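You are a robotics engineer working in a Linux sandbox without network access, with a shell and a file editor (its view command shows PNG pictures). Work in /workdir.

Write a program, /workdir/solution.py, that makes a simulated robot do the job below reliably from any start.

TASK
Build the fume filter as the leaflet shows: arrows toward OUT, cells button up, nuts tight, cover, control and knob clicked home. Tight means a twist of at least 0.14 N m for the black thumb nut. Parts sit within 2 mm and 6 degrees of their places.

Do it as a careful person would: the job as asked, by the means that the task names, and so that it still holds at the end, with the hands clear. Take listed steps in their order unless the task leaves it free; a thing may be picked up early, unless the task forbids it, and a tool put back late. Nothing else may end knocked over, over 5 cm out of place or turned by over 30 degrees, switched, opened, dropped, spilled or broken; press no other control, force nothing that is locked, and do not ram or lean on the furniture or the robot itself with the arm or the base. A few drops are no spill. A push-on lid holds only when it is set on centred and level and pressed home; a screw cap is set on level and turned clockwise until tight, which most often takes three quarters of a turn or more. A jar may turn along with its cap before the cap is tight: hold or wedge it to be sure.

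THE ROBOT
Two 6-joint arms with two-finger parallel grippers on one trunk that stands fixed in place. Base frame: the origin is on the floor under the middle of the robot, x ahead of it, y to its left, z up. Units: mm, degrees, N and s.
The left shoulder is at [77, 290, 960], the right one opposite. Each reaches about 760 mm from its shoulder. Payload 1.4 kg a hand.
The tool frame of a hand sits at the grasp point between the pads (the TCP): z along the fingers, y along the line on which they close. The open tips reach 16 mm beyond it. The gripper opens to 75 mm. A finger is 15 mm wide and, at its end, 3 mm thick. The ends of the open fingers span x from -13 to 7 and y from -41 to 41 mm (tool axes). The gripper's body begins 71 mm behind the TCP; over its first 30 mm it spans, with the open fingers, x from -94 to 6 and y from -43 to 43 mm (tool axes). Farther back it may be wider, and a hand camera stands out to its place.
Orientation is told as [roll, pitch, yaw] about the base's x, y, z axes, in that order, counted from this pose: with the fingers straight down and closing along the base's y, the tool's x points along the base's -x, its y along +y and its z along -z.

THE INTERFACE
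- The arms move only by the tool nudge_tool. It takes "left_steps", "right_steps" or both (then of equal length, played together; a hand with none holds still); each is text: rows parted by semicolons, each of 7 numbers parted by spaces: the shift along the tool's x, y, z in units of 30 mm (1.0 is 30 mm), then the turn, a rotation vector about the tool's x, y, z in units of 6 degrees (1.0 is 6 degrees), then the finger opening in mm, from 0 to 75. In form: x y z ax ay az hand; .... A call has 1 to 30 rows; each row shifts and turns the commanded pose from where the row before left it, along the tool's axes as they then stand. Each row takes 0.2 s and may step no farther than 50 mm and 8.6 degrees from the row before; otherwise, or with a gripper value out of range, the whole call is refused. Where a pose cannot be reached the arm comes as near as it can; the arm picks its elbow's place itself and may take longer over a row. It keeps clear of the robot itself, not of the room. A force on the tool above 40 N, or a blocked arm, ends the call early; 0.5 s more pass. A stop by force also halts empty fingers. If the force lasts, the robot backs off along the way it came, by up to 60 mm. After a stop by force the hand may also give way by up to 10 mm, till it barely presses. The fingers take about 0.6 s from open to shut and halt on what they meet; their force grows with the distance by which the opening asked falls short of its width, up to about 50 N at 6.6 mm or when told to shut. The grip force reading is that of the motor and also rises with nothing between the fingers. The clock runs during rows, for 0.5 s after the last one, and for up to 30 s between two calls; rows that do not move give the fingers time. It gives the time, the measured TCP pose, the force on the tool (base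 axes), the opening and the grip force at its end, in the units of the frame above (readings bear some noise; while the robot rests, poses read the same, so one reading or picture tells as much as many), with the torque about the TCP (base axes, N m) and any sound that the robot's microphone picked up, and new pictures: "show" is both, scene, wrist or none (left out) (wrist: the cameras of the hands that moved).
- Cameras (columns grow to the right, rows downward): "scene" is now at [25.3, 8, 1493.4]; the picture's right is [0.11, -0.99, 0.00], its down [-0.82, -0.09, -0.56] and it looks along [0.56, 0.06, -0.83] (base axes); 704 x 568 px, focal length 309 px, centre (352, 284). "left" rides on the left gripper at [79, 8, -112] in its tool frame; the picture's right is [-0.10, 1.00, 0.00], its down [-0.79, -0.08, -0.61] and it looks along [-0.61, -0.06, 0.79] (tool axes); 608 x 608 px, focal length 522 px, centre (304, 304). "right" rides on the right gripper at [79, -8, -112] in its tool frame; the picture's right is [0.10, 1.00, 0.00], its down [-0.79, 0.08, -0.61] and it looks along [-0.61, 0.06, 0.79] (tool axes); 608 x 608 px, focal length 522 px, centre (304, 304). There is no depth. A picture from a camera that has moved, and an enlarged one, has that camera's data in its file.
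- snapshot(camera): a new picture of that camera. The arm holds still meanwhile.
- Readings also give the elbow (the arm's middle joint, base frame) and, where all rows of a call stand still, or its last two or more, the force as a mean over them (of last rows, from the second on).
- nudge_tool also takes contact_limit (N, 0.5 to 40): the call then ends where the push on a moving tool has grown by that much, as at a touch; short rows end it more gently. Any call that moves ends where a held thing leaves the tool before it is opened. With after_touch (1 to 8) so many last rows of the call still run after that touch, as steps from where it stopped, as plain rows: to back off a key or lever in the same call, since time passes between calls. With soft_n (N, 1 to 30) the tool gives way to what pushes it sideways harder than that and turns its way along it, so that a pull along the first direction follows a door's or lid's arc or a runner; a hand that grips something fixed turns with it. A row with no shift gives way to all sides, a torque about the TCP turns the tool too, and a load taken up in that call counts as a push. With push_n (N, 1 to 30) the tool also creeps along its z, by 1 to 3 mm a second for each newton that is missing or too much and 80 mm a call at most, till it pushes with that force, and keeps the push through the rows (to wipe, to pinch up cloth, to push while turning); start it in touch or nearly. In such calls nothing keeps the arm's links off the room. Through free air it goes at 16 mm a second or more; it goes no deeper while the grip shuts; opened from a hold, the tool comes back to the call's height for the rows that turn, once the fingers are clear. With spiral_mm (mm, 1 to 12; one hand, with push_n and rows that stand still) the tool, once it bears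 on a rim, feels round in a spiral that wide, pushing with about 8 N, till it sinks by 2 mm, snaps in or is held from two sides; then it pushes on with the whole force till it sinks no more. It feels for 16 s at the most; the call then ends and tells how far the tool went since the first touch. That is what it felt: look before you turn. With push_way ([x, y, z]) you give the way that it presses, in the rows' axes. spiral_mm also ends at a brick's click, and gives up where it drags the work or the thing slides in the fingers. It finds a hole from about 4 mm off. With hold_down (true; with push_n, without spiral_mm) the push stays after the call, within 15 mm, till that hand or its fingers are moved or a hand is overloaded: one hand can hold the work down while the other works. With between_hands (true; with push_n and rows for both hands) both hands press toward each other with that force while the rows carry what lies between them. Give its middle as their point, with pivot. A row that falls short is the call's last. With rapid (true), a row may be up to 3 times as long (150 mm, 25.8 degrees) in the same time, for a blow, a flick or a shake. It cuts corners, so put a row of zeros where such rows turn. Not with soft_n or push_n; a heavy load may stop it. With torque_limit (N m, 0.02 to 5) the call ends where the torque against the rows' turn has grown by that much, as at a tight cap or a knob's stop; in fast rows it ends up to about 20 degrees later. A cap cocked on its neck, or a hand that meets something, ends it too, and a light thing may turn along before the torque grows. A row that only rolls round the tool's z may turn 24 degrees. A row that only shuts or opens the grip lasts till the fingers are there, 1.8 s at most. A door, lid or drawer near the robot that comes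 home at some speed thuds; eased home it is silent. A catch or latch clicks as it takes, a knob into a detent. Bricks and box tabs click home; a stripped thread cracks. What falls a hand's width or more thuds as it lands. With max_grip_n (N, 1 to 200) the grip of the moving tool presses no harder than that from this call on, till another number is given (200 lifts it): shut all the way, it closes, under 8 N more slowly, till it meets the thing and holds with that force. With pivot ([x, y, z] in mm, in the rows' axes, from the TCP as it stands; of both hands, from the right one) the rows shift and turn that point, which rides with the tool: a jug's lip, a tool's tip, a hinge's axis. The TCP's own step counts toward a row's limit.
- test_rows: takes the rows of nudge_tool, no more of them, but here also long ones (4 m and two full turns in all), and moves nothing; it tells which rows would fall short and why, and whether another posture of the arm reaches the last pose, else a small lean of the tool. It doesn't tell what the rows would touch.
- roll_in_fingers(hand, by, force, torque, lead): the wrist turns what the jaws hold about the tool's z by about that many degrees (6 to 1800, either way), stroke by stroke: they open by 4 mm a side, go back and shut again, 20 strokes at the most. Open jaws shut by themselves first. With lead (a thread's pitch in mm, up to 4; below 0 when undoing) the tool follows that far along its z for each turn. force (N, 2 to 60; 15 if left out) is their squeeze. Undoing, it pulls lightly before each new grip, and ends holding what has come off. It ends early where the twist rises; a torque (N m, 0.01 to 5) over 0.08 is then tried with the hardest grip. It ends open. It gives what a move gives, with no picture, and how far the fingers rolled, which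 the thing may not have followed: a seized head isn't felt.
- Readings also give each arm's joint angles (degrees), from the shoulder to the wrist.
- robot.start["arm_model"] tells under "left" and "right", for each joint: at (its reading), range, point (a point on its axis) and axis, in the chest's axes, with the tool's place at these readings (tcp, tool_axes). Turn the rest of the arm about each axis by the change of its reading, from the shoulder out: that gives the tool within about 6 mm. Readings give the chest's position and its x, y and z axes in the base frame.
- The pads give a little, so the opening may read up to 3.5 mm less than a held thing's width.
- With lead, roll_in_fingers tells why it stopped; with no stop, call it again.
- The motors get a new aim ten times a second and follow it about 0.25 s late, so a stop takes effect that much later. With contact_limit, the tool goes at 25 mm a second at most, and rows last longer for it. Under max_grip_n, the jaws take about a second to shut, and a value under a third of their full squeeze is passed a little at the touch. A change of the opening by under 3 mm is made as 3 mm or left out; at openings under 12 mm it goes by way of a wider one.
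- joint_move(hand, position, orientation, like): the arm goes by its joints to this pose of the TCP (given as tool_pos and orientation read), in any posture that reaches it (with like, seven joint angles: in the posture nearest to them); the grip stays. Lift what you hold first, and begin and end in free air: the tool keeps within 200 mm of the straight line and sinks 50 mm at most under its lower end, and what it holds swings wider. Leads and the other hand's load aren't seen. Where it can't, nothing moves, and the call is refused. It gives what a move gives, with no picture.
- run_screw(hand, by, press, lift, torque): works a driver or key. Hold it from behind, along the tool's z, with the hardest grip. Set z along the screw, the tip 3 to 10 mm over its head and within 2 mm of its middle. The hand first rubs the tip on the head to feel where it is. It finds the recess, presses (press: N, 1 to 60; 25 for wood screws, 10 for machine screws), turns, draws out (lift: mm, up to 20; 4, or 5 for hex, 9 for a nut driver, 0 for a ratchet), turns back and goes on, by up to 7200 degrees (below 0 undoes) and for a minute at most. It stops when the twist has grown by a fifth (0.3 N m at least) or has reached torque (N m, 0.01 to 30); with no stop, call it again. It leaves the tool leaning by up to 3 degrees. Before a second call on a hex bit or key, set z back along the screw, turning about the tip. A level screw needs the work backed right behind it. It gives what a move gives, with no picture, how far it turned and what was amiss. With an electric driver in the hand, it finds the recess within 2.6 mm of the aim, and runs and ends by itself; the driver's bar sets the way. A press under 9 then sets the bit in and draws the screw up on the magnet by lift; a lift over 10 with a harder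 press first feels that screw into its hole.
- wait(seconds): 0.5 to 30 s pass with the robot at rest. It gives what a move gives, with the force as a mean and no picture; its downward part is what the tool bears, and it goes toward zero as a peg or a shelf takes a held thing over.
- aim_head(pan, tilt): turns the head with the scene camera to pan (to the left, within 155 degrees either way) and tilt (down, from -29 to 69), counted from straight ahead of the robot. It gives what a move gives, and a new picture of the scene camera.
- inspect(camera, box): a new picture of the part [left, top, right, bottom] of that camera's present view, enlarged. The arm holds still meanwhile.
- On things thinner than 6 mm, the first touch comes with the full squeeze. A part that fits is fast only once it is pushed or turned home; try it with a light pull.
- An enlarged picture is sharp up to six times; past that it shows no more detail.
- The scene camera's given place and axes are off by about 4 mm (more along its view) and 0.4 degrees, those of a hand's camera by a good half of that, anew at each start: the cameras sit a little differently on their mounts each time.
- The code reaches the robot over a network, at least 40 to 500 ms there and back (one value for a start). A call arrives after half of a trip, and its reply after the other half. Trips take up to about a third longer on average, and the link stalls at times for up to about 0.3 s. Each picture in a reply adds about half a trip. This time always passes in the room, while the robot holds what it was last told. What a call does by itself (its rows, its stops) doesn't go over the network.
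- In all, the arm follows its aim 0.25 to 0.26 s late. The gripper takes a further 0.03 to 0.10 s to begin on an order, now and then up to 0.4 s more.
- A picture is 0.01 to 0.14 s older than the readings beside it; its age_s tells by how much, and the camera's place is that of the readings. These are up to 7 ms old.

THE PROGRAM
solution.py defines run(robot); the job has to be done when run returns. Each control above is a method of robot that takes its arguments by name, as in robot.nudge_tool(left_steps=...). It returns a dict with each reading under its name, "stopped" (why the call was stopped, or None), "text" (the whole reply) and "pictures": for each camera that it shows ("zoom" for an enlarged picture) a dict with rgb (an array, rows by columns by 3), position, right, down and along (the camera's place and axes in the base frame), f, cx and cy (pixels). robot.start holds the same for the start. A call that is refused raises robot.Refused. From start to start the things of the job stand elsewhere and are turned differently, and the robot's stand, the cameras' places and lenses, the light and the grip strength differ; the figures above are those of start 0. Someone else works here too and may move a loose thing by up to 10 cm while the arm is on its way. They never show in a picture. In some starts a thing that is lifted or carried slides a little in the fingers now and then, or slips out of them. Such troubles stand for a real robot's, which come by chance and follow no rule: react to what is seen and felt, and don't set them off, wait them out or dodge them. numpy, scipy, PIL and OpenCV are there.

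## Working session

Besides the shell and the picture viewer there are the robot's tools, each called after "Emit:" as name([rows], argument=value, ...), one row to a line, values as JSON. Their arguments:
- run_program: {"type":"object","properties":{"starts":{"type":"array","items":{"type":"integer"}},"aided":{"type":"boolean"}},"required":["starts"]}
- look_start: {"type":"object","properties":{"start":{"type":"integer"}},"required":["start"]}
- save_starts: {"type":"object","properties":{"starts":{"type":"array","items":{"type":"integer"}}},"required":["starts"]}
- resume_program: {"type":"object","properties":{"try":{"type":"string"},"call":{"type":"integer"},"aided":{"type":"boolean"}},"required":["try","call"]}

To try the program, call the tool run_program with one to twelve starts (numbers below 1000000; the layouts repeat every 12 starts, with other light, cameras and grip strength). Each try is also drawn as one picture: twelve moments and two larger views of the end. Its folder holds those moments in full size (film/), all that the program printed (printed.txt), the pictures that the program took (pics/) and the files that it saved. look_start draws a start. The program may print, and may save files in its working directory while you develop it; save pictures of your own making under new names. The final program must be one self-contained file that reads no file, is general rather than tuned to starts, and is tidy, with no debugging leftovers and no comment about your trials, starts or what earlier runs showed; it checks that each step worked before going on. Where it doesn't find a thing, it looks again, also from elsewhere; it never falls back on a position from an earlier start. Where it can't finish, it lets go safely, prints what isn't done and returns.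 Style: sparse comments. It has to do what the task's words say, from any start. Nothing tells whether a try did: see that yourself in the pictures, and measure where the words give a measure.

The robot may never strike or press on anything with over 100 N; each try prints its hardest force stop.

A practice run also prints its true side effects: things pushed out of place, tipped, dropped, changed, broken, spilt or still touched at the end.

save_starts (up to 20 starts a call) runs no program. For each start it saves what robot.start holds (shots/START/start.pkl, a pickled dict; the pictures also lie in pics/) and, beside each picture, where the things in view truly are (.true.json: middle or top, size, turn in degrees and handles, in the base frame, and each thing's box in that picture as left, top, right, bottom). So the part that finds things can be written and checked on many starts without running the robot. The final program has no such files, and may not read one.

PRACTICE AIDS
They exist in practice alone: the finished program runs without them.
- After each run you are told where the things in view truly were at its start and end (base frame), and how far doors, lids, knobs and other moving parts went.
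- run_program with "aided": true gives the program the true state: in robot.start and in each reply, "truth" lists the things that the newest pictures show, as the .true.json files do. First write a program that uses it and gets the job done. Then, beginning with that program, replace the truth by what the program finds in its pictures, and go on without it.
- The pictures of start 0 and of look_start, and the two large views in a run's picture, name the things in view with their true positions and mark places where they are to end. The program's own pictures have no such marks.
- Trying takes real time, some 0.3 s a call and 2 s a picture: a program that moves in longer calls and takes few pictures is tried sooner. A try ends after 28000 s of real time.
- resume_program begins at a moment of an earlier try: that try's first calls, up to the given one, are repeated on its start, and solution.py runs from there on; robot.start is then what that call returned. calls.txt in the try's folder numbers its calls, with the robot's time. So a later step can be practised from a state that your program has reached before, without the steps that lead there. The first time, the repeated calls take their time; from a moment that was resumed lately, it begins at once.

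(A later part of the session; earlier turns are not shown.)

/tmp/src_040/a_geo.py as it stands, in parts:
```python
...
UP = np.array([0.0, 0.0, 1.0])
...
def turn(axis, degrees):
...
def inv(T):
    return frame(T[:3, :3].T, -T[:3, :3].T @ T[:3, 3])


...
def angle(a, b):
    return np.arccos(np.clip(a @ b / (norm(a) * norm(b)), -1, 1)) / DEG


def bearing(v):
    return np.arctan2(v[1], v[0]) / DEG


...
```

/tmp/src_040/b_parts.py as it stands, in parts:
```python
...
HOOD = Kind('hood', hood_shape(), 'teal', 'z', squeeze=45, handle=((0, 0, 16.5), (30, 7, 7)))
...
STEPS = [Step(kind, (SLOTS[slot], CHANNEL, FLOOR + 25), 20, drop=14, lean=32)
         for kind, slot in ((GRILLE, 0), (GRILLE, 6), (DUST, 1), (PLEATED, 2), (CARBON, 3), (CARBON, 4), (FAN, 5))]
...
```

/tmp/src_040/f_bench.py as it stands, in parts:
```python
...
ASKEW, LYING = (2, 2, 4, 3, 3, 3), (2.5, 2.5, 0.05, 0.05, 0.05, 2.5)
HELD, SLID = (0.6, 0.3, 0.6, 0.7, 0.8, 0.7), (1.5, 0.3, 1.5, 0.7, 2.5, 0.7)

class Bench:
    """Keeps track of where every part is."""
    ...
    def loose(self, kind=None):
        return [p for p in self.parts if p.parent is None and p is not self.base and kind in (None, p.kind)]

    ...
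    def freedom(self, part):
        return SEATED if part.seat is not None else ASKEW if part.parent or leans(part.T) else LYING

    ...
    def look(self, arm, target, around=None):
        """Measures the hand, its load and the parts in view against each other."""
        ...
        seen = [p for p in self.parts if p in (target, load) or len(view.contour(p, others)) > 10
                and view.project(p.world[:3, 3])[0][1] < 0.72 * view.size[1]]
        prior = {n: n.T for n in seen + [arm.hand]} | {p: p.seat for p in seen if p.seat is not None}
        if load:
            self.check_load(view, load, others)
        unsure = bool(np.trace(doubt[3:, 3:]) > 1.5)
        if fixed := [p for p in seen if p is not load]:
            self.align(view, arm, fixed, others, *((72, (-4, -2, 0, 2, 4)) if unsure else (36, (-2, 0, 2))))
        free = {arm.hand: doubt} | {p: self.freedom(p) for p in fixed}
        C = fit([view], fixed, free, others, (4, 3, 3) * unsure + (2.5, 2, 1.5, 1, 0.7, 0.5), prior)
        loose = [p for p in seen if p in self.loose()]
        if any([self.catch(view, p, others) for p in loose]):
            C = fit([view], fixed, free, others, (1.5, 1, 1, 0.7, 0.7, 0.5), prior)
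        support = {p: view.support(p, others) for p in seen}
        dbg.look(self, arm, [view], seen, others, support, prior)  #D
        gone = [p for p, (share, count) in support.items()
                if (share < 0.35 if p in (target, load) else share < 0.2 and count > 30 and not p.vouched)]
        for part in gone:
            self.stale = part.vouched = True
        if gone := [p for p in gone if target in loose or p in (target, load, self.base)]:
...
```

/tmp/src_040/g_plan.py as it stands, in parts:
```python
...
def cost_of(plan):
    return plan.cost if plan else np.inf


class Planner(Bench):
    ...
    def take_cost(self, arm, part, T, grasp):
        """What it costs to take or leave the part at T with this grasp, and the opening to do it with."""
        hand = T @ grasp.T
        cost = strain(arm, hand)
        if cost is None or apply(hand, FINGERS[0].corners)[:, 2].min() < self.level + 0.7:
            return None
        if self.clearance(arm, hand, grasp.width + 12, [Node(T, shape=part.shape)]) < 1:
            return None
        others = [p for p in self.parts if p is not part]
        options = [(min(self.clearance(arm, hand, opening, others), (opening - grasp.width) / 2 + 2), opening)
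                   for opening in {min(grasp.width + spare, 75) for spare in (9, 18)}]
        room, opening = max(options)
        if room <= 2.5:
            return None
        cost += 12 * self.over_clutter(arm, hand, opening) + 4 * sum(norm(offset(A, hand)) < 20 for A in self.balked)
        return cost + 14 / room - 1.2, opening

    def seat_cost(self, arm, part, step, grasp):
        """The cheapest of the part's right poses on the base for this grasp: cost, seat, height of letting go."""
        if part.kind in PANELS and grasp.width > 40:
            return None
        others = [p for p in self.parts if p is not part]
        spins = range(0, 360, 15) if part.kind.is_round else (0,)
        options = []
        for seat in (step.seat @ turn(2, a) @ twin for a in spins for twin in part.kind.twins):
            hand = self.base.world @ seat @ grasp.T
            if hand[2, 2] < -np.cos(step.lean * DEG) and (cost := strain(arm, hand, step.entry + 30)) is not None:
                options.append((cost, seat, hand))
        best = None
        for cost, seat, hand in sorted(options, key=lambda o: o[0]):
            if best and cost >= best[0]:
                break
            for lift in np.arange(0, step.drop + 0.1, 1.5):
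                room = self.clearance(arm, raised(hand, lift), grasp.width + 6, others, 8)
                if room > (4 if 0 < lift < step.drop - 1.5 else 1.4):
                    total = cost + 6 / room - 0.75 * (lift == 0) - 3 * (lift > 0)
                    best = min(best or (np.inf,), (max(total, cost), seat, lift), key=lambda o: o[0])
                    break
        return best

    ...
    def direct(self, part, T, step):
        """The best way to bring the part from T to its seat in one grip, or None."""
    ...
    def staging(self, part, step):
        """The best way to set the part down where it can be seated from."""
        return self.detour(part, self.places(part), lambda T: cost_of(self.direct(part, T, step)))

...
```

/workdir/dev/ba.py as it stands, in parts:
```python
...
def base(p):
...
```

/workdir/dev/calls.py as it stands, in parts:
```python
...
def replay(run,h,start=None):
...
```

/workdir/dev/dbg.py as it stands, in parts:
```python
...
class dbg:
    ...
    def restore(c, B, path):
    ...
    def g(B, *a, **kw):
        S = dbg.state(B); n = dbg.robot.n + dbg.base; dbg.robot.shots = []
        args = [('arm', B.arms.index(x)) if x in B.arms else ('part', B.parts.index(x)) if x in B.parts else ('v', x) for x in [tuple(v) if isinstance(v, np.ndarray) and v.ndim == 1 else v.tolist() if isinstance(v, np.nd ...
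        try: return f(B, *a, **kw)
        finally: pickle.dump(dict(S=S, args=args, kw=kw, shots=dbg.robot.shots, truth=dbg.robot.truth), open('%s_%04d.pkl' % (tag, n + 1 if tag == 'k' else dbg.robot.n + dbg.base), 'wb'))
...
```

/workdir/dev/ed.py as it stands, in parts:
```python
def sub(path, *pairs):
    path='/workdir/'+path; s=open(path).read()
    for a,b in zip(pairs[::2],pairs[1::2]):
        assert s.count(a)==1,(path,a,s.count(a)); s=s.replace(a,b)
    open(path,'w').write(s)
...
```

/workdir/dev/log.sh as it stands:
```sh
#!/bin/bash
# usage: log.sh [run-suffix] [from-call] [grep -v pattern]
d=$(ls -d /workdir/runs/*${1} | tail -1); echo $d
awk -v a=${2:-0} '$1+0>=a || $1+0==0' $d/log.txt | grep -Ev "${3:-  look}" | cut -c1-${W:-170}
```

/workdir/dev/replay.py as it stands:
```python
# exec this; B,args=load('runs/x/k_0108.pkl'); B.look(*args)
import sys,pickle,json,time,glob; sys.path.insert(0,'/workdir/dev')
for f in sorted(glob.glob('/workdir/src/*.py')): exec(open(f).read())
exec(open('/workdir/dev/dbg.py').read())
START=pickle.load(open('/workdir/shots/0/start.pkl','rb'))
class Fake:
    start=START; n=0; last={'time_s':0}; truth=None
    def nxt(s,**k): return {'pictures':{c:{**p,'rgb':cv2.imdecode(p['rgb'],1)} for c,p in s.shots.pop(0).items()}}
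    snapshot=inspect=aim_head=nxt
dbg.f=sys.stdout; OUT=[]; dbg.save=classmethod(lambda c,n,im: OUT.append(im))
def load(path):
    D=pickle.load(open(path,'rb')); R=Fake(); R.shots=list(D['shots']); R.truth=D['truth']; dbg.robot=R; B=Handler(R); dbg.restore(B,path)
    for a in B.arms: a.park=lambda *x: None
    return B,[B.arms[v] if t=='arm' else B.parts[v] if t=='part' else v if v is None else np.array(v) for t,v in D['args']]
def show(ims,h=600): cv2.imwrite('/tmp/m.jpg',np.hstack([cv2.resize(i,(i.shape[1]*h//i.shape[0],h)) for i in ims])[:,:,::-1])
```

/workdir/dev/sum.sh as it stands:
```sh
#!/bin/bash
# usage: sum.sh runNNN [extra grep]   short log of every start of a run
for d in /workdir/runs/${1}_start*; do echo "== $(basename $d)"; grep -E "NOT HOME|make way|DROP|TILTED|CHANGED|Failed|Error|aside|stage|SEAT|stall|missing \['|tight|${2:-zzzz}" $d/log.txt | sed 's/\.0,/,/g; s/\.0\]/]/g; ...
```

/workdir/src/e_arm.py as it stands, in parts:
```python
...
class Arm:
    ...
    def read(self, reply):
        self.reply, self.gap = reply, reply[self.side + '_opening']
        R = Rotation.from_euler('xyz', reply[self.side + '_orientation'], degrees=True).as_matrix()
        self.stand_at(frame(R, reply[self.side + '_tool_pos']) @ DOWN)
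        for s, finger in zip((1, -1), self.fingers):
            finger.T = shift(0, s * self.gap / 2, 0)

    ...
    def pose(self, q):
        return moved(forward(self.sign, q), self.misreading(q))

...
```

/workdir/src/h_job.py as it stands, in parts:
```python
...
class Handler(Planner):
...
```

View /tmp/m.jpg

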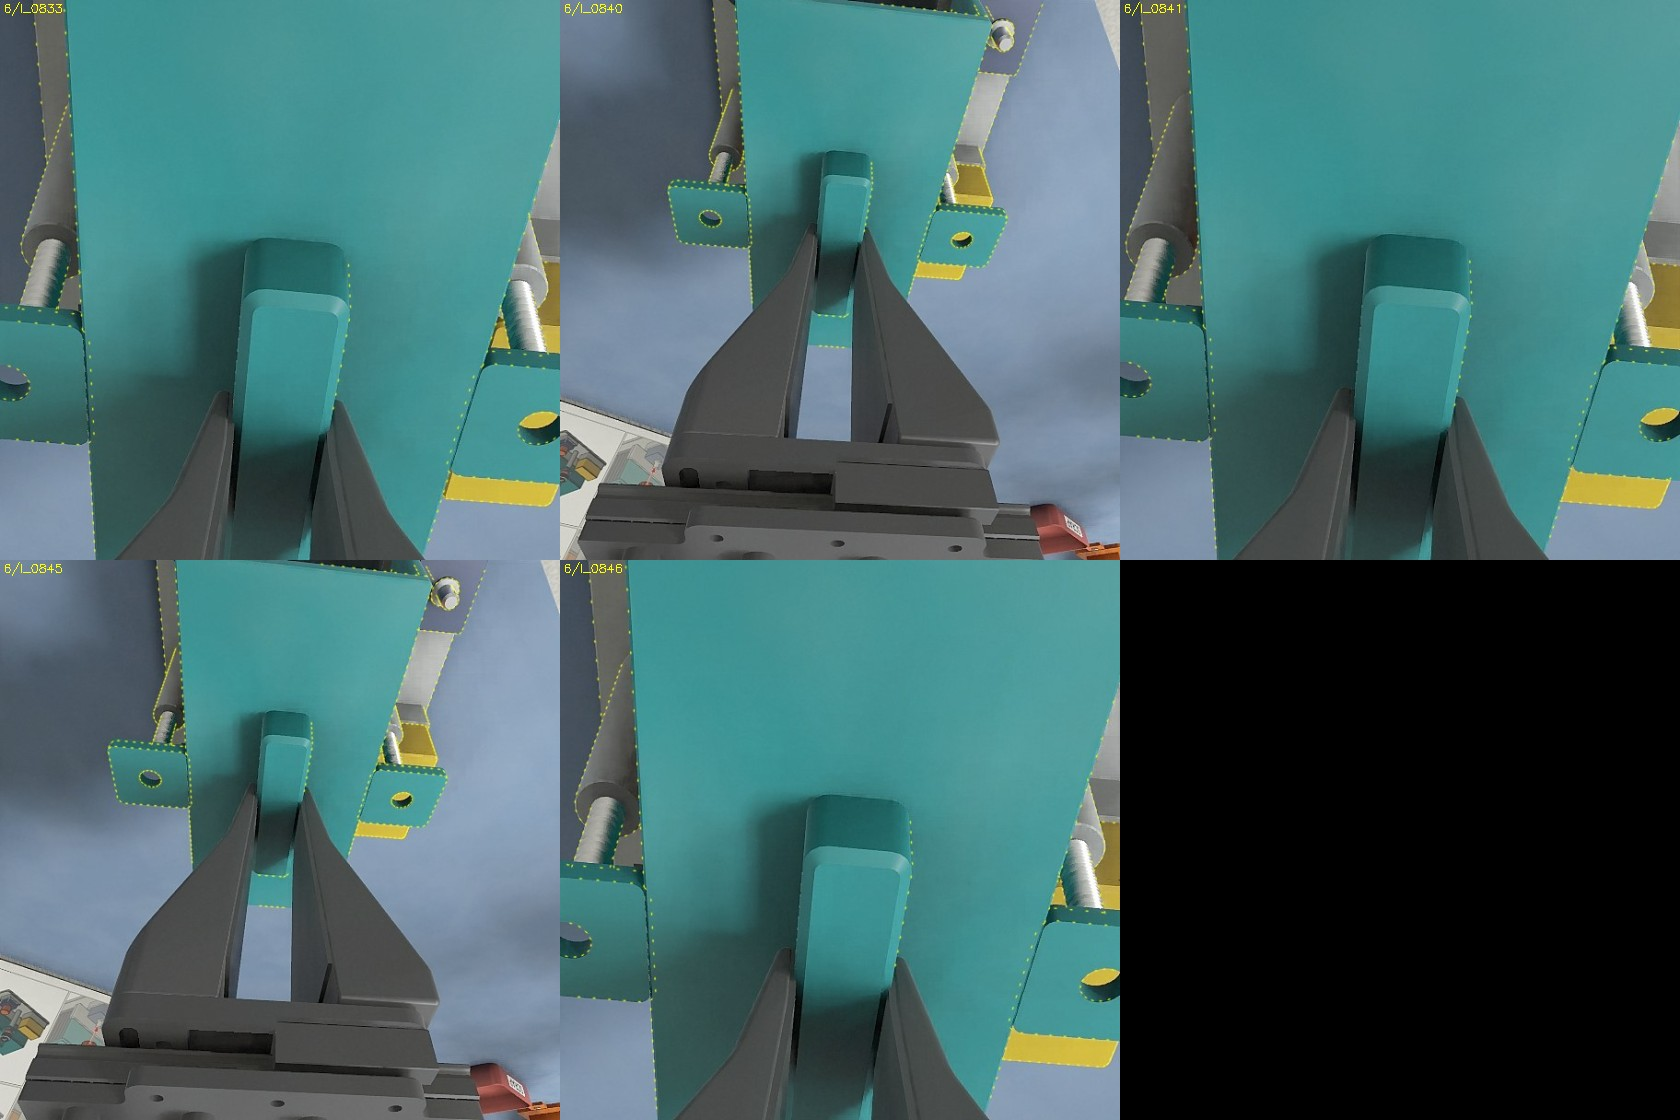

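```bash
cd /workdir; python - <<'E'
exec(open('/workdir/dev/ed.py').read())
sub('src/g_plan.py','''        others = [p for p in self.parts if p is not part]
        spins =''','''        others = [p for p in self.parts if p is not part]
        blind = 20 * (grasp.width > 40)  # held by its length, a part hides its seat from the camera
        spins =''','''                options.append((cost, seat, hand))
''','''                options.append((cost + blind, seat, hand))
''')
E
cat > /tmp/t.py <<'E'
exec(open('/workdir/dev/replay.py').read())
dbg.f=open('/dev/null','w')
for d in sorted(glob.glob('/workdir/runs/03[679]_start*')+glob.glob('/workdir/runs/040_start*')):
    L=[l.split() for l in open(d+'/log.txt') if 'fetch hood' in l or 'stage hood' in l]
    if not L: continue
    n=int(L[0][0]); f=min(f for f in glob.glob(d+'/k_*.pkl') if int(f[-8:-4])>n)
    B,a=load(f); p=B.loose(HOOD)[0]; st=STEPS[11]; t=time.time()
    dd=B.direct(p,p.T,st); e=B.staging(p,st); s='%s %s direct %.1f'%(d[-11:],p.T[:2,3].round(),cost_of(dd))
    if e:
        s+=' | stage %.1f %s w%.0f lean%.0f to %s'%(e.cost,e.arm.side[0],e.grasp.width,angle((p.T@e.grasp.T)[:3,2],-UP),e.T[:2,3].round())
        p.T=e.T; g=B.direct(p,p.T,st); s+=' | then %.1f %s w%.0f lean%.0f'%(g.cost,g.arm.side[0],g.grasp.width,angle((p.T@g.grasp.T)[:3,2],-UP))
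    print(s,'%.0fs'%(time.time()-t))
E
python /tmp/t.py
```

```text
/036_start2 [ 630. -163.] direct 28.1 | stage 17.6 r w60 lean49 to [ 665. -185.] | then 7.3 r w14 lean36 9s
/036_start5 [ 697. -209.] direct inf | stage 20.7 r w60 lean53 to [470. 160.] | then 8.7 r w14 lean36 6s
/036_start6 [ 726. -202.] direct inf | stage 13.2 r w60 lean49 to [ 620. -290.] | then 3.2 r w14 lean30 3s
037_start10 [ 651. -182.] direct 28.8 | stage 13.8 r w60 lean36 to [ 620. -185.] | then 6.3 r w14 lean30 7s
/037_start7 [ 673. -191.] direct 29.8 | stage 14.6 r w60 lean41 to [ 635. -200.] | then 4.5 r w14 lean36 6s
/037_start8 [ 610. -218.] direct 27.3 | stage 10.7 r w60 lean36 to [455. 145.] | then 2.9 l w14 lean0 3s
/037_start9 [ 676. -263.] direct 31.2 | stage 33.9 r w60 lean53 to [545. 130.] | then 24.9 l w60 lean20 3s
039_start72 [ 636. -225.] direct 31.7 | stage 14.6 r w60 lean53 to [ 635. -230.] | then 4.3 r w14 lean36 5s
039_start73 [ 638. -169.] direct 31.9 | stage 35.8 r w60 lean53 to [ 665. -170.] | then 28.8 r w60 lean36 3s
039_start75 [ 716. -201.] direct inf | stage 20.4 r w60 lean53 to [ 650. -350.] | then 5.8 r w14 lean36 3s
039_start83 [ 652. -267.] direct 9.0 | stage 10.4 r w14 lean45 to [ 665. -335.] | then 3.6 r w14 lean36 7s
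040_start87 [ 721. -197.] direct inf | stage 37.1 r w60 lean53 to [485. 175.] | then 25.5 l w60 lean20 9s
040_start88 [ 647. -135.] direct 32.6 | stage 36.9 r w60 lean45 to [485. 175.] | then 25.8 l w60 lean30 8s
040_start92 [ 602. -201.] direct 31.2 | stage 14.6 r w60 lean53 to [ 620. -320.] | then 3.3 r w14 lean30 22s
040_start95 [ 654. -267.] direct 9.3 | stage 10.7 r w14 lean49 to [ 680. -305.] | then 3.7 r w14 lean36 6s
```

```bash
cd /workdir; cat > dev/t_hood2.py <<'E'
exec(open('/workdir/dev/replay.py').read())
dbg.f=open('/dev/null','w')
def cases():
  for d in sorted(sum((glob.glob(f'/workdir/runs/{r}_start*') for r in ('036','037','039','040')),[])):
    c=pickle.load(open(d+'/calls.pkl','rb')); L=open(d+'/log.txt').read().splitlines(); done=set()
    for f in sorted(glob.glob(d+'/m_*.pkl')):
        B=Handler(Fake()); dbg.restore(B,f); n=int(f[-8:-4])
        arm=next((a for a in B.arms if a.load and a.load.kind is HOOD),None)
        if not arm or arm.held<40: continue
        def last(name):
            for j in range(n-1,0,-1):
                t=[x for x in c[j][2].get('truth') or [] if x['name']==name]
                if t and c[j][0]!='nudge_tool': return t[0]
        h,b=last('filter hood'),last('filter base'); k=[k for k in h if 'turn' in k or 'yaw' in k][0]
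        true=(np.array(h['centre'])-b['centre'])@turn(2,b[k])[:3,:3]-(0,10,10)
        g=max(int(l.split()[0]) for l in L if ' gap ' in l and int(l.split()[0])<n)
        if g in done: continue
        done.add(g)
        yield d[-11:],np.r_[true,(h[k]-b[k]+90)%180-90],[x for x in sorted(glob.glob(d+'/k_*.pkl')) if g<int(x[-8:-4])<=n],arm,B
def rel(B,T):
    T=inv(B.base.world)@T; return np.r_[T[:3,3]-(0,10,50.1),(bearing(T[:3,0])+90)%180-90]
if __name__=='__main__':
  for name,true,ks,arm,B in cases():
    B0,a=load(ks[0]); B1,a1=load(ks[1]); 
    print(name,arm.side[0],'now',(rel(B,arm.load.world)-true).round(1),'| no look',(rel(B0,a[0].pose(arm.q)@arm.load.T)-true).round(1),'| +grip guess',(rel(B0,a[0].pose(arm.q)@a[0].load.T)-true).round(1),'| 1 look',(rel(B1,a1[0].pose(arm.q)@arm.load.T)-true).round(1))
E
python dev/t_hood2.py; sed -n '/^def hood_shape/,/^$/p' src/b_parts.py
```

```text
/036_start2 r now [-0.6  2.1 -1.8  1.1] | no look [ 0.5  1.3 -1.7  0.8] | +grip guess [ 0.5  2.5 -1.6  1. ] | 1 look [ 0.2  2.  -2.6  0.8]
/036_start5 l now [ 0.1  0.4 -0.4 -0.2] | no look [-0.6  0.  -0.5 -0.4] | +grip guess [-0.6  0.8 -0.4 -0.3] | 1 look [-1.7 -0.1 -0.8 -0.1]
/036_start6 l now [0.2 1.1 4.3 0.1] | no look [-0.4  1.6  0.1 -0.4] | +grip guess [-0.5  2.7 -0.3 -0.4] | 1 look [-1.2  3.1  1.9  0.5]
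037_start10 r now [-0.3  2.3 -1.1  0.4] | no look [-0.   3.3 -0.8  0.7] | +grip guess [0.1 4.8 0.4 0.9] | 1 look [-0.7  2.7 -0.9  1.1]
/037_start7 r now [-0.4  1.7 -0.7  0.2] | no look [ 0.2  1.1 -0.5 -0.3] | +grip guess [ 0.4  1.9  0.3 -0.2] | 1 look [-0.4  1.1 -1.4  0.3]
/037_start8 r now [-0.   2.9 -2.   0.3] | no look [-0.5  2.  -1.5  0.1] | +grip guess [-0.4  2.4 -1.3  0.1] | 1 look [-0.3  1.5 -1.8  0.3]
/037_start9 r now [ 0.1  3.4 -1.5 -0.1] | no look [ 2.2  4.3  0.1 -0. ] | +grip guess [ 2.3  3.5  0.1 -0.1] | 1 look [-1.2  4.2 -0.9  0.8]
039_start72 r now [-0.2  0.8 -1.5  0.1] | no look [-0.4  1.  -1.5  0.1] | +grip guess [-0.3  1.1 -0.7  0.4] | 1 look [ 0.2  1.2 -1.3  0.1]
039_start73 r now [-0.1  1.5 -1.8 -0.2] | no look [-0.1  0.8 -2.1 -0.1] | +grip guess [ 0.1  1.  -0.9  0.1] | 1 look [ 0.7  2.  -2.2 -0.2]
039_start75 l now [-0.3 -0.4  1.2 -0.1] | no look [ 0.2  1.2  0.8 -0.3] | +grip guess [ 0.2  2.6 -0.7 -0.4] | 1 look [-2.6  0.5  1.2  1.1]
039_start83 r now [ 0.3  3.1 -2.5 -0.8] | no look [ 0.4  2.2 -1.4 -0.7] | +grip guess [ 0.4  0.9 -1.4 -0.8] | 1 look [ 0.6  3.5 -2.1 -0.2]
040_start87 l now [4.  4.1 0.6 0.3] | no look [ 0.1  1.1  1.4 -0. ] | +grip guess [ 0.3  2.9 -0.1  0. ] | 1 look [1.  0.7 0.5 2.2]
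040_start87 l now [-0.5  0.2  1.1  0.7] | no look [-1.9  0.3  1.8  0.7] | +grip guess [-1.9  1.4  0.1  0.8] | 1 look [ 0.5 -0.   1.8  0.3]
040_start88 r now [-0.7  2.  -1.4 -0.7] | no look [-1.7  0.6 -1.  -0.6] | +grip guess [-1.5  0.9 -0.8 -0.5] | 1 look [ 0.6  2.6 -1.6 -0.9]
040_start92 r now [-0.8  2.6  0.4  0.8] | no look [-3.6  2.2 -1.1 -0.3] | +grip guess [-3.5  3.5 -0.5 -0.1] | 1 look [-0.1  2.3 -1.6 -0.2]
040_start95 r now [-0.6  2.2 -1.9 -0.4] | no look [-0.9  4.  -1.6 -0.5] | +grip guess [-0.7  5.1 -0.9 -0.3] | 1 look [-0.6  2.2 -2.4  0.1]
def hood_shape():
    solids = [block(136, 60, 6.5, 9.5, top=0.4), block(60, 14, 8, 23.5, top=1.5, r=2)]
    for s in (1, -1):
        solids += [block(136, 3, -23.5, 6.5, 0, s * 28.5), block(24, 25, 6.5, 9.5, 0, s * 41.5, r=1.5)]
    return Shape(solids, [outline(circle(3.5, 9.5, 0, s * POST, 16)) for s in (1, -1)])
```

```bash
cd /workdir; cat > dev/t_hood3.py <<'E'
exec(open('/workdir/dev/t_hood2.py').read().split("if __name__")[0])
old=Bench.freedom
V=[LYING,(1,1,.05,.05,.05,.5),(.5,.5,.05,.05,.05,.3)]
for name,true,ks,arm,B in cases():
    s=name+' '+arm.side[0]
    for v in V:
        Bench.freedom=lambda self,p: v if p is self.base else old(self,p)
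        B0,a=load(ks[0]); note=''
        for k in ks:
            D=pickle.load(open(k,'rb')); B0.robot.shots=list(D['shots']); ar=D['args'][2][1] if len(D['args'])>2 else None
            try: B0.look(a[0],a[1],None if ar is None else np.array(ar))
            except Changed as e: note='!'
        s+=' | %s%s'%((rel(B0,a[0].load.world)-true).round(1),note)
    print(s,flush=True)
E
python dev/t_hood3.py 2>&1 | sed 's/  */ /g'
```

```text
/036_start2 r | [-0.7 2.5 -2.2 1.1] | [-0.5 2.3 -2.2 0.9] | [-0.5 2.3 -2.2 0.8]
/036_start5 l | [-0. -0.4 1.8 -0.2] | [-0. -0.4 1.8 -0.2] | [-0. -0.4 2. -0.2]
/036_start6 l | [0. 1. 4.2 0.1] | [0.1 1. 4.2 0.1] | [0.1 1. 4.2 0.1]
037_start10 r | [-0.3 2.4 -1.2 0.4] | [-0.3 2.4 -1.2 0.5] | [-0.4 2.4 -1.2 0.5]
/037_start7 r | [-0.3 1.5 -0.5 0. ] | [-0.3 1.7 -0.8 0. ] | [-0.2 1.7 -0.7 -0.1]
/037_start8 r | [-0. 2.9 -2. 0.3] | [ 0. 2.8 -1.9 0.2] | [ 0.1 2.7 -1.8 0.2]
/037_start9 r | [ 0.1 3.4 -1.5 -0.1] | [ 0.1 3.4 -1.5 -0.1] | [ 0.1 3.3 -1.4 -0.1]
039_start72 r | [-0.2 0.8 -1.5 0.1] | [-0.2 0.9 -1.5 0.1] | [-0.2 0.9 -1.5 0.1]
039_start73 r | [-0.1 1.5 -1.8 -0.2] | [-0.1 1.5 -1.8 -0.2] | [-0.1 1.6 -1.8 -0.3]
039_start75 l | [-0.2 0.7 -1.1 -0. ] | [-0.2 0.7 -1. -0.1] | [-0.2 0.7 -1. -0.1]
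039_start83 r | [ 0.3 3.1 -2.5 -0.8] | [ 0.3 3.2 -2.6 -0.8] | [ 0.3 3.2 -2.6 -0.7]
040_start87 l | [ 1.4 2.1 2.6 -0.3] | [ 1.1 1.9 2.6 -0. ] | [0.5 1.4 3.5 0.1]
040_start87 l | [-0.5 0.3 1.1 0.7] | [-0.2 0.5 0.8 0.5] | [-0.3 0.4 0.8 0.6]
040_start88 r | [-0.7 2. -1.4 -0.7] | [-0.7 2. -1.4 -0.6] | [-0.7 2. -1.5 -0.7]
040_start92 r | [-0.8 2.5 0.4 0.8] | [-0.3 1.2 -1.3 0. ] | [-0.3 1.2 -1.3 -0. ]
040_start95 r | [-0.7 2.2 -1.6 -0.3] | [-0.6 2.2 -1.9 -0.4] | [-0.7 2.1 -2.4 -0.3]
```

```bash
cd /workdir; python - <<'E'
exec(open('/workdir/dev/ed.py').read())
sub('src/g_plan.py','blind = 20 * (grasp.width > 40)','blind = 3 * (grasp.width > 40)')
sub('src/f_bench.py','''        free = {arm.hand: doubt} | {p: self.freedom(p) for p in fixed}
''','''        free = {arm.hand: doubt} | {p: self.freedom(p) for p in fixed}
        if load and load.kind is HOOD and self.base in free:
            free[self.base] = HIDDEN
''','''HELD, SLID = ''','''HIDDEN = (0.5, 0.5, 0.05, 0.05, 0.05, 0.3)
HELD, SLID = ''')
E
python /tmp/t.py | cut -c1-140; python dev/build.py dev/x1.py
```

```text
/036_start2 [ 630. -163.] direct 11.1 | stage 15.5 r w60 lean49 to [500. 175.] | then 7.9 l w60 lean20 5s
/036_start5 [ 697. -209.] direct inf | stage 16.8 r w60 lean49 to [470. 160.] | then 8.2 l w60 lean20 2s
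/036_start6 [ 726. -202.] direct inf | stage 13.2 r w60 lean49 to [ 620. -290.] | then 3.2 r w14 lean30 2s
037_start10 [ 651. -182.] direct 11.8 | stage 13.8 r w60 lean36 to [ 620. -185.] | then 6.3 r w14 lean30 3s
/037_start7 [ 673. -191.] direct 12.8 | stage 14.6 r w60 lean41 to [ 635. -200.] | then 4.5 r w14 lean36 2s
/037_start8 [ 610. -218.] direct 10.3 | stage 10.7 r w60 lean36 to [455. 145.] | then 2.9 l w14 lean0 2s
/037_start9 [ 676. -263.] direct 14.2 | stage 16.9 r w60 lean53 to [545. 130.] | then 7.9 l w60 lean20 2s
039_start72 [ 636. -225.] direct 14.7 | stage 14.6 r w60 lean53 to [ 635. -230.] | then 4.3 r w14 lean36 3s
039_start73 [ 638. -169.] direct 14.9 | stage 18.8 r w60 lean53 to [ 665. -170.] | then 11.8 r w60 lean36 1s
039_start75 [ 716. -201.] direct inf | stage 19.7 r w60 lean53 to [485. 190.] | then 8.2 l w60 lean20 2s
039_start83 [ 652. -267.] direct 9.0 | stage 10.4 r w14 lean45 to [ 665. -335.] | then 3.6 r w14 lean36 3s
040_start87 [ 721. -197.] direct inf | stage 20.1 r w60 lean53 to [485. 175.] | then 8.5 l w60 lean20 4s
040_start88 [ 647. -135.] direct 15.6 | stage 19.9 r w60 lean45 to [485. 175.] | then 8.8 l w60 lean30 5s
040_start92 [ 602. -201.] direct 14.2 | stage 14.6 r w60 lean53 to [ 620. -320.] | then 3.3 r w14 lean30 12s
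040_start95 [ 654. -267.] direct 9.3 | stage 10.7 r w14 lean49 to [ 680. -305.] | then 3.7 r w14 lean36 5s
```

Emit:
run_program(starts=[98,101,102,103,105,106], aided=true)

```text
start 98: the program ran to its end; ended at 2571 s after 1477 calls; force stops 0; side effects: none; picture: runs/041_start98/film.png
truly, at the start (base frame, mm): filter base middle [559.0, 47.0, 780.0], turned -99.0 degrees; filter grille middle [500.0, 342.0, 765.0], turned -66.0 degrees; dust filter middle [570.0, 190.0, 765.0], turned -121.0 degrees; pleated filter middle [601.0, 322.0, 765.0], turned -121.0 degrees; carbon cartridge middle [391.0, 270.0, 765.0], turned -58.0 degrees; carbon cartridge middle [669.0, 209.0, 765.0], turned -75.0 degrees; filter fan middle [560.0, 258.0, 765.0], turned -56.0 degrees; filter grille middle [650.0, 163.0, 765.0], turned -103.0 degrees; filter hood middle [621.0, -162.0, 764.0], turned -96.0 degrees; damper ring middle [520.0, -99.0, 744.0], turned -92.0 degrees; battery cell middle [386.0, 54.0, 758.0], turned -75.0 degrees; damper ring middle [517.0, -172.0, 744.0], turned -114.0 degrees; battery cell middle [401.0, 99.0, 758.0], turned -72.0 degrees; black thumb nut middle [643.0, -320.0, 747.0], turned -113.0 degrees; black thumb nut middle [553.0, -314.0, 747.0], turned -124.0 degrees; cell cover middle [444.0, -223.0, 752.0], turned -106.0 degrees
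truly, at the end (base frame, mm): filter base middle [421.0, -60.0, 780.0], turned -134.0 degrees; filter grille middle [470.0, -24.0, 771.0], turned -134.0 degrees; dust filter middle [459.0, -35.0, 771.0], turned -134.0 degrees; pleated filter middle [444.0, -51.0, 771.0], turned -134.0 degrees; carbon cartridge middle [428.0, -67.0, 771.0], turned -134.0 degrees; carbon cartridge middle [415.0, -81.0, 771.0], turned -134.0 degrees; filter grille middle [387.0, -110.0, 771.0], turned -134.0 degrees; filter hood middle [429.0, -68.0, 790.0], turned -134.0 degrees; damper ring middle [460.0, -97.0, 805.0], turned -135.0 degrees; battery cell middle [408.0, -7.0, 764.0], turned -81.0 degrees; damper ring middle [399.0, -39.0, 805.0], turned -36.0 degrees; battery cell middle [425.0, 11.0, 764.0], turned -10.0 degrees; black thumb nut middle [398.0, -38.0, 815.0], turned -85.0 degrees; black thumb nut middle [459.0, -97.0, 815.0], turned 127.0 degrees; cell cover middle [417.0, 2.0, 773.0], turned -134.0 degrees; speed control middle [357.0, -60.0, 762.0], turned 46.0 degrees
The filter is built.

start 101: the program ran to its end; ended at 2871 s after 1433 calls; force stops 0; side effects: none; picture: runs/041_start101/film.png
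truly, at the start (base frame, mm): filter base middle [555.0, 21.0, 780.0], turned -59.0 degrees; filter grille middle [588.0, 335.0, 765.0], turned -75.0 degrees; dust filter middle [414.0, 207.0, 765.0], turned -108.0 degrees; pleated filter middle [658.0, 330.0, 765.0], turned -87.0 degrees; carbon cartridge middle [455.0, 289.0, 765.0], turned -56.0 degrees; carbon cartridge middle [560.0, 242.0, 765.0], turned -96.0 degrees; filter fan middle [666.0, 181.0, 765.0], turned -74.0 degrees; filter grille middle [735.0, 252.0, 765.0], turned -65.0 degrees; filter hood middle [692.0, -213.0, 764.0], turned -94.0 degrees; damper ring middle [501.0, -140.0, 744.0], turned -108.0 degrees; battery cell middle [557.0, 156.0, 758.0], turned -57.0 degrees; damper ring middle [575.0, -174.0, 744.0], turned -72.0 degrees; battery cell middle [473.0, 159.0, 758.0], turned -120.0 degrees; black thumb nut middle [576.0, -280.0, 747.0], turned -65.0 degrees; black thumb nut middle [398.0, -313.0, 747.0], turned -65.0 degrees; cell cover middle [469.0, -318.0, 752.0], turned -77.0 degrees
truly, at the end (base frame, mm): filter base middle [433.0, -62.0, 780.0], turned -135.0 degrees; filter grille middle [398.0, -110.0, 771.0], turned -135.0 degrees; filter hood middle [441.0, -70.0, 790.0], turned -135.0 degrees; damper ring middle [471.0, -99.0, 805.0], turned -97.0 degrees; damper ring middle [411.0, -39.0, 805.0], turned -57.0 degrees; black thumb nut middle [410.0, -39.0, 815.0], turned 39.0 degrees; black thumb nut middle [470.0, -98.0, 815.0], turned -121.0 degrees; cell cover middle [429.0, 1.0, 773.0], turned 46.0 degrees; speed control middle [370.0, -61.0, 761.0], turned 45.0 degrees; speed knob middle [370.0, -61.0, 774.0], turned -106.0 degrees; scrap tray middle [605.0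, 600.0, 754.0], turned -90.0 degrees
The filter is built.

start 102: the program ran to its end; ended at 2580 s after 1421 calls; force stops 0; side effects: none; picture: runs/041_start102/film.png
truly, at the start (base frame, mm): filter base middle [605.0, 55.0, 780.0], turned -97.0 degrees; filter grille middle [474.0, 361.0, 765.0], turned -69.0 degrees; dust filter middle [490.0, 116.0, 765.0], turned -81.0 degrees; pleated filter middle [577.0, 353.0, 765.0], turned -107.0 degrees; carbon cartridge middle [419.0, 252.0, 765.0], turned -88.0 degrees; carbon cartridge middle [686.0, 193.0, 765.0], turned -65.0 degrees; filter fan middle [543.0, 296.0, 765.0], turned -81.0 degrees; filter grille middle [692.0, 268.0, 765.0], turned -114.0 degrees; filter hood middle [725.0, -200.0, 764.0], turned -87.0 degrees; damper ring middle [615.0, -113.0, 744.0], turned -72.0 degrees; battery cell middle [533.0, 222.0, 758.0], turned -82.0 degrees; damper ring middle [487.0, -241.0, 744.0], turned -129.0 degrees; battery cell middle [419.0, 142.0, 758.0], turned -97.0 degrees; black thumb nut middle [562.0, -154.0, 747.0], turned -104.0 degrees; black thumb nut middle [467.0, -368.0, 747.0], turned -62.0 degrees; cell cover middle [381.0, -202.0, 752.0], turned -65.0 degrees
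truly, at the end (base frame, mm): filter base middle [416.0, -64.0, 780.0], turned -134.0 degrees; filter grille middle [464.0, -28.0, 771.0], turned -134.0 degrees; dust filter middle [454.0, -39.0, 771.0], turned -134.0 degrees; pleated filter middle [439.0, -55.0, 771.0], turned -134.0 degrees; carbon cartridge middle [422.0, -72.0, 771.0], turned -134.0 degrees; carbon cartridge middle [409.0, -85.0, 771.0], turned -134.0 degrees; filter fan middle [395.0, -101.0, 771.0], turned -134.0 degrees; filter grille middle [382.0, -114.0, 771.0], turned -134.0 degrees; filter hood middle [424.0, -72.0, 790.0], turned -134.0 degrees; damper ring middle [393.0, -42.0, 805.0], turned -26.0 degrees; battery cell middle [420.0, 8.0, 764.0], turned -61.0 degrees; damper ring middle [453.0, -100.0, 805.0], turned -85.0 degrees; battery cell middle [402.0, -11.0, 764.0], turned -48.0 degrees; black thumb nut middle [393.0, -42.0, 815.0], turned 28.0 degrees; black thumb nut middle [453.0, -100.0, 815.0], turned 4.0 degrees; cell cover middle [411.0, -2.0, 773.0], turned 46.0 degrees
The filter is built.

start 103: the program ran to its end; ended at 2139 s after 1250 calls; force stops 0; side effects: none; picture: runs/041_start103/film.png
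truly, at the start (base frame, mm): filter base middle [619.0, 21.0, 780.0], turned -99.0 degrees; filter grille middle [438.0, 332.0, 765.0], turned -86.0 degrees; dust filter middle [480.0, 275.0, 765.0], turned -106.0 degrees; carbon cartridge middle [383.0, 289.0, 765.0], turned -55.0 degrees; carbon cartridge middle [616.0, 205.0, 765.0], turned -104.0 degrees; filter fan middle [652.0, 288.0, 765.0], turned -80.0 degrees; filter grille middle [610.0, 157.0, 765.0], turned -65.0 degrees; filter hood middle [668.0, -189.0, 764.0], turned -97.0 degrees; damper ring middle [501.0, -102.0, 744.0], turned -99.0 degrees; battery cell middle [493.0, 40.0, 758.0], turned -66.0 degrees; damper ring middle [416.0, -154.0, 744.0], turned -119.0 degrees; battery cell middle [517.0, 200.0, 758.0], turned -75.0 degrees; black thumb nut middle [434.0, -310.0, 747.0], turned -122.0 degrees; cell cover middle [469.0, -253.0, 752.0], turned -89.0 degrees; speed control middle [395.0, -199.0, 755.0], turned -87.0 degrees; speed knob middle [440.0, -66.0, 747.0], turned -88.0 degrees
truly, at the end (base frame, mm): filter base middle [443.0, -62.0, 780.0], turned -131.0 degrees; filter grille middle [489.0, -24.0, 771.0], turned -131.0 degrees; dust filter middle [479.0, -35.0, 771.0], turned -131.0 degrees; pleated filter middle [465.0, -51.0, 771.0], turned -130.0 degrees; carbon cartridge middle [437.0, -83.0, 771.0], turned -131.0 degrees; carbon cartridge middle [449.0, -69.0, 771.0], turned -131.0 degrees; filter fan middle [423.0, -99.0, 771.0], turned -131.0 degrees; filter grille middle [411.0, -114.0, 771.0], turned -131.0 degrees; filter hood middle [451.0, -69.0, 790.0], turned -131.0 degrees; damper ring middle [483.0, -96.0, 805.0], turned -78.0 degrees; battery cell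 middle [425.0, -9.0, 764.0], turned 2.0 degrees; damper ring middle [384.0, -3.0, 744.0], turned -64.0 degrees; battery cell middle [442.0, 11.0, 764.0], turned -38.0 degrees; black thumb nut middle [418.0, -41.0, 815.0], turned -51.0 degrees; black thumb nut middle [482.0, -96.0, 815.0], turned -39.0 degrees; cell cover middle [434.0, 0.0, 773.0], turned -131.0 degrees
The filter is built.

start 105: the program ran to its end; ended at 2225 s after 1271 calls; force stops 0; side effects: none; picture: runs/041_start105/film.png
truly, at the start (base frame, mm): filter base middle [564.0, -13.0, 780.0], turned -79.0 degrees; filter grille middle [572.0, 229.0, 765.0], turned -93.0 degrees; dust filter middle [529.0, 110.0, 765.0], turned -122.0 degrees; pleated filter middle [559.0, 384.0, 765.0], turned -127.0 degrees; carbon cartridge middle [503.0, 275.0, 765.0], turned -57.0 degrees; carbon cartridge middle [638.0, 205.0, 765.0], turned -102.0 degrees; filter fan middle [595.0, 285.0, 765.0], turned -65.0 degrees; filter grille middle [604.0, 135.0, 765.0], turned -75.0 degrees; filter hood middle [672.0, -253.0, 764.0], turned -104.0 degrees; damper ring middle [457.0, -102.0, 744.0], turned -85.0 degrees; battery cell middle [498.0, 163.0, 758.0], turned -64.0 degrees; damper ring middle [501.0, -153.0, 744.0], turned -73.0 degrees; battery cell middle [377.0, -43.0, 758.0], turned -95.0 degrees; black thumb nut middle [575.0, -185.0, 747.0], turned -97.0 degrees; black thumb nut middle [570.0, -286.0, 747.0], turned -112.0 degrees; cell cover middle [477.0, -301.0, 752.0], turned -74.0 degrees
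truly, at the end (base frame, mm): filter base middle [420.0, -51.0, 780.0], turned -132.0 degrees; filter grille middle [467.0, -14.0, 771.0], turned -132.0 degrees; dust filter middle [458.0, -25.0, 771.0], turned -132.0 degrees; pleated filter middle [443.0, -41.0, 771.0], turned -132.0 degrees; carbon cartridge middle [427.0, -58.0, 771.0], turned -132.0 degrees; carbon cartridge middle [415.0, -72.0, 771.0], turned -131.0 degrees; filter grille middle [388.0, -102.0, 771.0], turned -132.0 degrees; filter hood middle [429.0, -58.0, 790.0], turned -132.0 degrees; damper ring middle [461.0, -87.0, 805.0], turned -3.0 degrees; battery cell middle [421.0, 21.0, 764.0], turned -59.0 degrees; damper ring middle [397.0, -30.0, 805.0], turned -20.0 degrees; battery cell middle [404.0, 1.0, 764.0], turned -35.0 degrees; black thumb nut middle [397.0, -30.0, 815.0], turned -163.0 degrees; black thumb nut middle [459.0, -86.0, 815.0], turned -136.0 degrees; cell cover middle [413.0, 11.0, 773.0], turned 48.0 degrees; speed control middle [357.0, -54.0, 761.0], turned 48.0 degrees
The filter is built.

start 106: the program ran to its end; ended at 2523 s after 1354 calls; force stops 0; side effects: none; picture: runs/041_start106/film.png
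truly, at the start (base frame, mm): filter base middle [618.0, -9.0, 780.0], turned -94.0 degrees; filter grille middle [447.0, 368.0, 765.0], turned -66.0 degrees; dust filter middle [421.0, 208.0, 765.0], turned -59.0 degrees; pleated filter middle [582.0, 391.0, 765.0], turned -104.0 degrees; carbon cartridge middle [457.0, 292.0, 765.0], turned -95.0 degrees; carbon cartridge middle [595.0, 242.0, 765.0], turned -107.0 degrees; filter fan middle [575.0, 289.0, 765.0], turned -103.0 degrees; filter grille middle [679.0, 137.0, 765.0], turned -92.0 degrees; filter hood middle [642.0, -186.0, 764.0], turned -102.0 degrees; damper ring middle [446.0, -69.0, 744.0], turned -114.0 degrees; battery cell middle [397.0, 54.0, 758.0], turned -71.0 degrees; damper ring middle [470.0, -137.0, 744.0], turned -112.0 degrees; battery cell middle [427.0, 154.0, 758.0], turned -117.0 degrees; black thumb nut middle [515.0, -287.0, 747.0], turned -86.0 degrees; black thumb nut middle [422.0, -352.0, 747.0], turned -95.0 degrees; cell cover middle [406.0, -246.0, 752.0], turned -118.0 degrees
truly, at the end (base frame, mm): filter base middle [433.0, -53.0, 780.0], turned -133.0 degrees; filter grille middle [400.0, -103.0, 771.0], turned -133.0 degrees; filter hood middle [441.0, -61.0, 790.0], turned -134.0 degrees; damper ring middle [410.0, -32.0, 805.0], turned -141.0 degrees; damper ring middle [472.0, -90.0, 805.0], turned -136.0 degrees; black thumb nut middle [410.0, -31.0, 815.0], turned -81.0 degrees; black thumb nut middle [471.0, -89.0, 815.0], turned -141.0 degrees; cell cover middle [428.0, 9.0, 773.0], turned -133.0 degrees; speed control middle [370.0, -54.0, 761.0], turned 47.0 degrees; speed knob middle [370.0, -54.0, 774.0], turned 10.0 degrees; scrap tray middle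 [605.0, 600.0, 754.0], turned -90.0 degrees
The filter is built.
```

```bash
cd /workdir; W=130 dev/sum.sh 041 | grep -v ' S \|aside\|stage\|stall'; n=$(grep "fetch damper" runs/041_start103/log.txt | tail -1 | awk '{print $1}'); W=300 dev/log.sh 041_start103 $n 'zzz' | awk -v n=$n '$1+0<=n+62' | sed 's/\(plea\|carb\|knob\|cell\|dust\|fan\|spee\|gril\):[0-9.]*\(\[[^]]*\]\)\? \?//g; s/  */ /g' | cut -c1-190
```

```text
== 041_start101
 107 209 CHANGED stopped in row 6 (right hand): the held thing left the tool
 356 710 CHANGED stopped in row 6 (left hand): the held thing left the tool
1352 2705 CHANGED the knob is not where it was
== 041_start102
 612 1101 CHANGED the hand does not come to its place
== 041_start103
== 041_start105
== 041_start106
 107 192 CHANGED the damper ring is not where it was
== 041_start98
 499 885 CHANGED the hand does not come to its place
/workdir/runs/041_start103
 685 1162 look r [-0. 0.1 -0.5 -0.1 0.1 -0. ] base:0.74 hood:0.78 damp:0.94
 685 1162 sits 0.94 [0. 0. 0.2 0. 0. 0. ]
 685 1162 SEAT damper ring [ 0. 52. 65.] [0. 0. 0.2 0. 0. 0. ] true [-0.8 51.7 65. ] yaw 51.00 tilt 0 [801.0, 809.0] real 1065
 685 1162 fetch damper ring [ 469.1 -363.7 738.1] right 2.71 18.05 0.00
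 688 1170 look r [ 0.6 -0.4 -0.4 0. 0. -0. ] damp:0.98 thum:0.82
 689 1174 settle [ 1.7 -1.2 0.3] 1.08 [-0.1 0.3 -0.7 0.4 0.1 -0.1] [-9. 53. 76. 48. 89. 7.]
 692 1182 settle [ 0.7 -0.5 1.3] 0.44 [-0. -0.1 -0.1 0.1 0.1 -0. ] [-9. 53. 76. 48. 89. 7.]
 693 1182 look r [ 0. -0.1 -0.2 0.1 0. 0. ] damp:0.94 thum:0.79
 693 1182 landed [ 0. -0.4 1.1 -0. -0.1 0.4] 0.20
 694 1184 take damper ring [-0.9 -0.6 -0.2 -0.2 -0.1 0.4]
 696 1188 gap 17.40 18.05 12.20
 700 1196 look r [ 0.2 -0.1 -0.4 -0.2 -0. -0. ] base:0.73 hood:0.80 damp:0.99 damp:0.97 
 701 1199 settle [ 0.8 -0.4 0.1] 0.96 [-0.1 -0.2 0.3 -0.3 0.1 -0.3] [ 39. 51. 62. 64. 89. -24.]
 702 1199 look r [-0.1 0.1 0.2 -0.1 -0.1 0. ] base:0.72 hood:0.80 damp:0.99 damp:0.98 
 703 1199 look r [-0. 0. -0. -0. -0. -0.] damp:0.99
 703 1199 landed [ 0.6 -0.6 0.7 0.1 -0.3 0.4] 0.97
 703 1199 MARK lined
 705 1203 down [ 0.5 0. -0.9 0.2 -0.3 0.5] [-0.1 1.5 0.4 -0.3 -0.4 -0.2] [-0.3, 0.32, 1.71]
 706 1204 press 5.00 [-0.5 0.1 -0.9] [0.36, 0.96, 7.65]
 708 1206 look r [ 0.1 0. -0.4 -0. 0.1 0. ] base:0.66 hood:0.81 damp:0.90 damp:0.98 
 709 1206 look r [ 0. 0.1 -0. -0.1 -0. -0. ] damp:0.98
 709 1206 seen [ 0.7 -0.2 -0.2 0.2 -0.3 0.4] [ 0. -0.2 0.4 -0.4 -0.1 0. ] [-0.18, 0.15, 0.96]
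 709 1206 sits 0.86 [-0.1 0.3 0.2 0. 0. -0. ]
 715 1213 look r [-0.1 -0. 0.1 -0. 0. -0. ] base:0.77 hood:0.78 damp:0.94 damp:0.98 
 715 1213 sits 0.91 [-0.1 0.4 -0.7 -0. -0. 0. ]
 715 1213 SEAT damper ring [ 0. -32. 65.] [-0.1 0.4 -0.7 -0. -0. 0. ] true [ 0.5 -31.9 65. ] yaw 63.00 tilt 0 [801.0, 809.0] real 1118
 715 1213 fetch thumb nut [ 423.2 -314.6 740.6] right 1.29 22.07 0.01
 718 1219 look r [ 0.2 0.2 -0.8 0.2 0.1 0. ] thum:0.85 thum:0.87
 719 1224 settle [-0.9 -0.2 -1.3] 0.48 [-0.1 0.1 0.1 -0.1 -0.1 -0. ] [-2. 43. 95. 40. 89. -3.]
 720 1224 look r [ 0.2 0.1 -0.4 0. 0. -0. ] thum:0.89
 720 1224 landed [-0.1 0.4 -1.6 0.1 0.2 -0.5] 0.23
 721 1226 take thumb nut [-0.1 0. 0.1 0.1 0.2 -0.6]
 723 1229 gap 21.10 22.07 16.30
 727 1238 look r [ 0.3 -0.3 0.1 0.4 0.1 -0. ] base:0.76 hood:0.62[-0.1 -1.6 0.3 1.2 0.3 0.2] damp:0.89 damp:0.88 thum:0.93
 728 1241 settle [-0. -0.1 -0. ] 0.10 [-0. -0.1 0.3 -0.2 -0. 0.1] [ 31. 53. 58. 66. 90. -61.]
 729 1241 look r [-0.2 0. 0. 0.1 0.1 0. ] base:0.77 hood:0.59 damp:0.92 damp:0.95 thum:0.90
 730 1241 look r [ 0.1 0.1 -0.4 0.1 0.1 0. ] thum:0.91
 730 1241 landed [ 0.2 0.6 -0.8 0.3 0.1 0.1] 0.84
 730 1241 MARK lined
 731 1244 down [-1.2 0. -0.9 0.2 0.4 0.3] [-0.1 1.1 0.5 -0.6 -0.5 -0.4] [-2.25, -1.02, 1.59]
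 732 1246 press 5.00 [-0.1 0.9 -1.1] [3.77, 2.79, 9.78]
 739 1254 look r [ 0.2 -0.1 -0.1 0.1 0.1 -0. ] base:0.74[-1.9 0.6 0. -0. -0. 1.7] hood:0.60 damp:0.01 thum:0.91
 739 1254 sits 0.85 [ 0. 0.2 -2.1 -0.1 -0. -0. ]
 739 1254 SEAT thumb nut [ 0. 52. 80.6] [ 0. 0.2 -2.1 -0.1 -0. -0. ] true [ 0.3 52.5 81. ] yaw 99.00 tilt 0 [814.0, 827.0] real 1156
 742 1257 look r [-0. -0.4 -0.9 -0.2 0.1 0. ] base:0.69 hood:0.63[-0.6 -0.7 0.1 1.9 0.3 -0.1] damp:0.01 damp:0.86 thum:0.83
 743 1260 settle [-0.3 0.8 -0. ] 0.44 [ 0.1 -0. 0.1 -0.1 -0. 0.2] [ 32. 46. 68. 62. 89. -88.]
 744 1260 look r [-0.1 0.5 1.4 0. -0. -0. ] base:0.68[ 0.8 -2.4 -0. 0. 0. -0.4] hood:0.63[-0.6 -0.7 -0.1 1.8 0.1 -0.1] damp:0.02 damp:0.89 thum:0.80
 744 1260 landed [ 0.2 4.1 1.5 0.1 -0.1 0.3] 2.04
 746 1264 settle [ 0.2 -0. 0.5] 0.09 [-0.1 -0.2 0.1 -0.1 -0.3 -0.2] [ 31. 46. 69. 62. 89. -88.]
 747 1264 look r [-0. 0. 0.1 0. -0. 0. ] base:0.69 hood:0.60 damp:0.00 damp:0.87 thum:0.81
 747 1264 landed [ 1.4 0.1 0.7 0.2 -0. 0. ] 0.72
```

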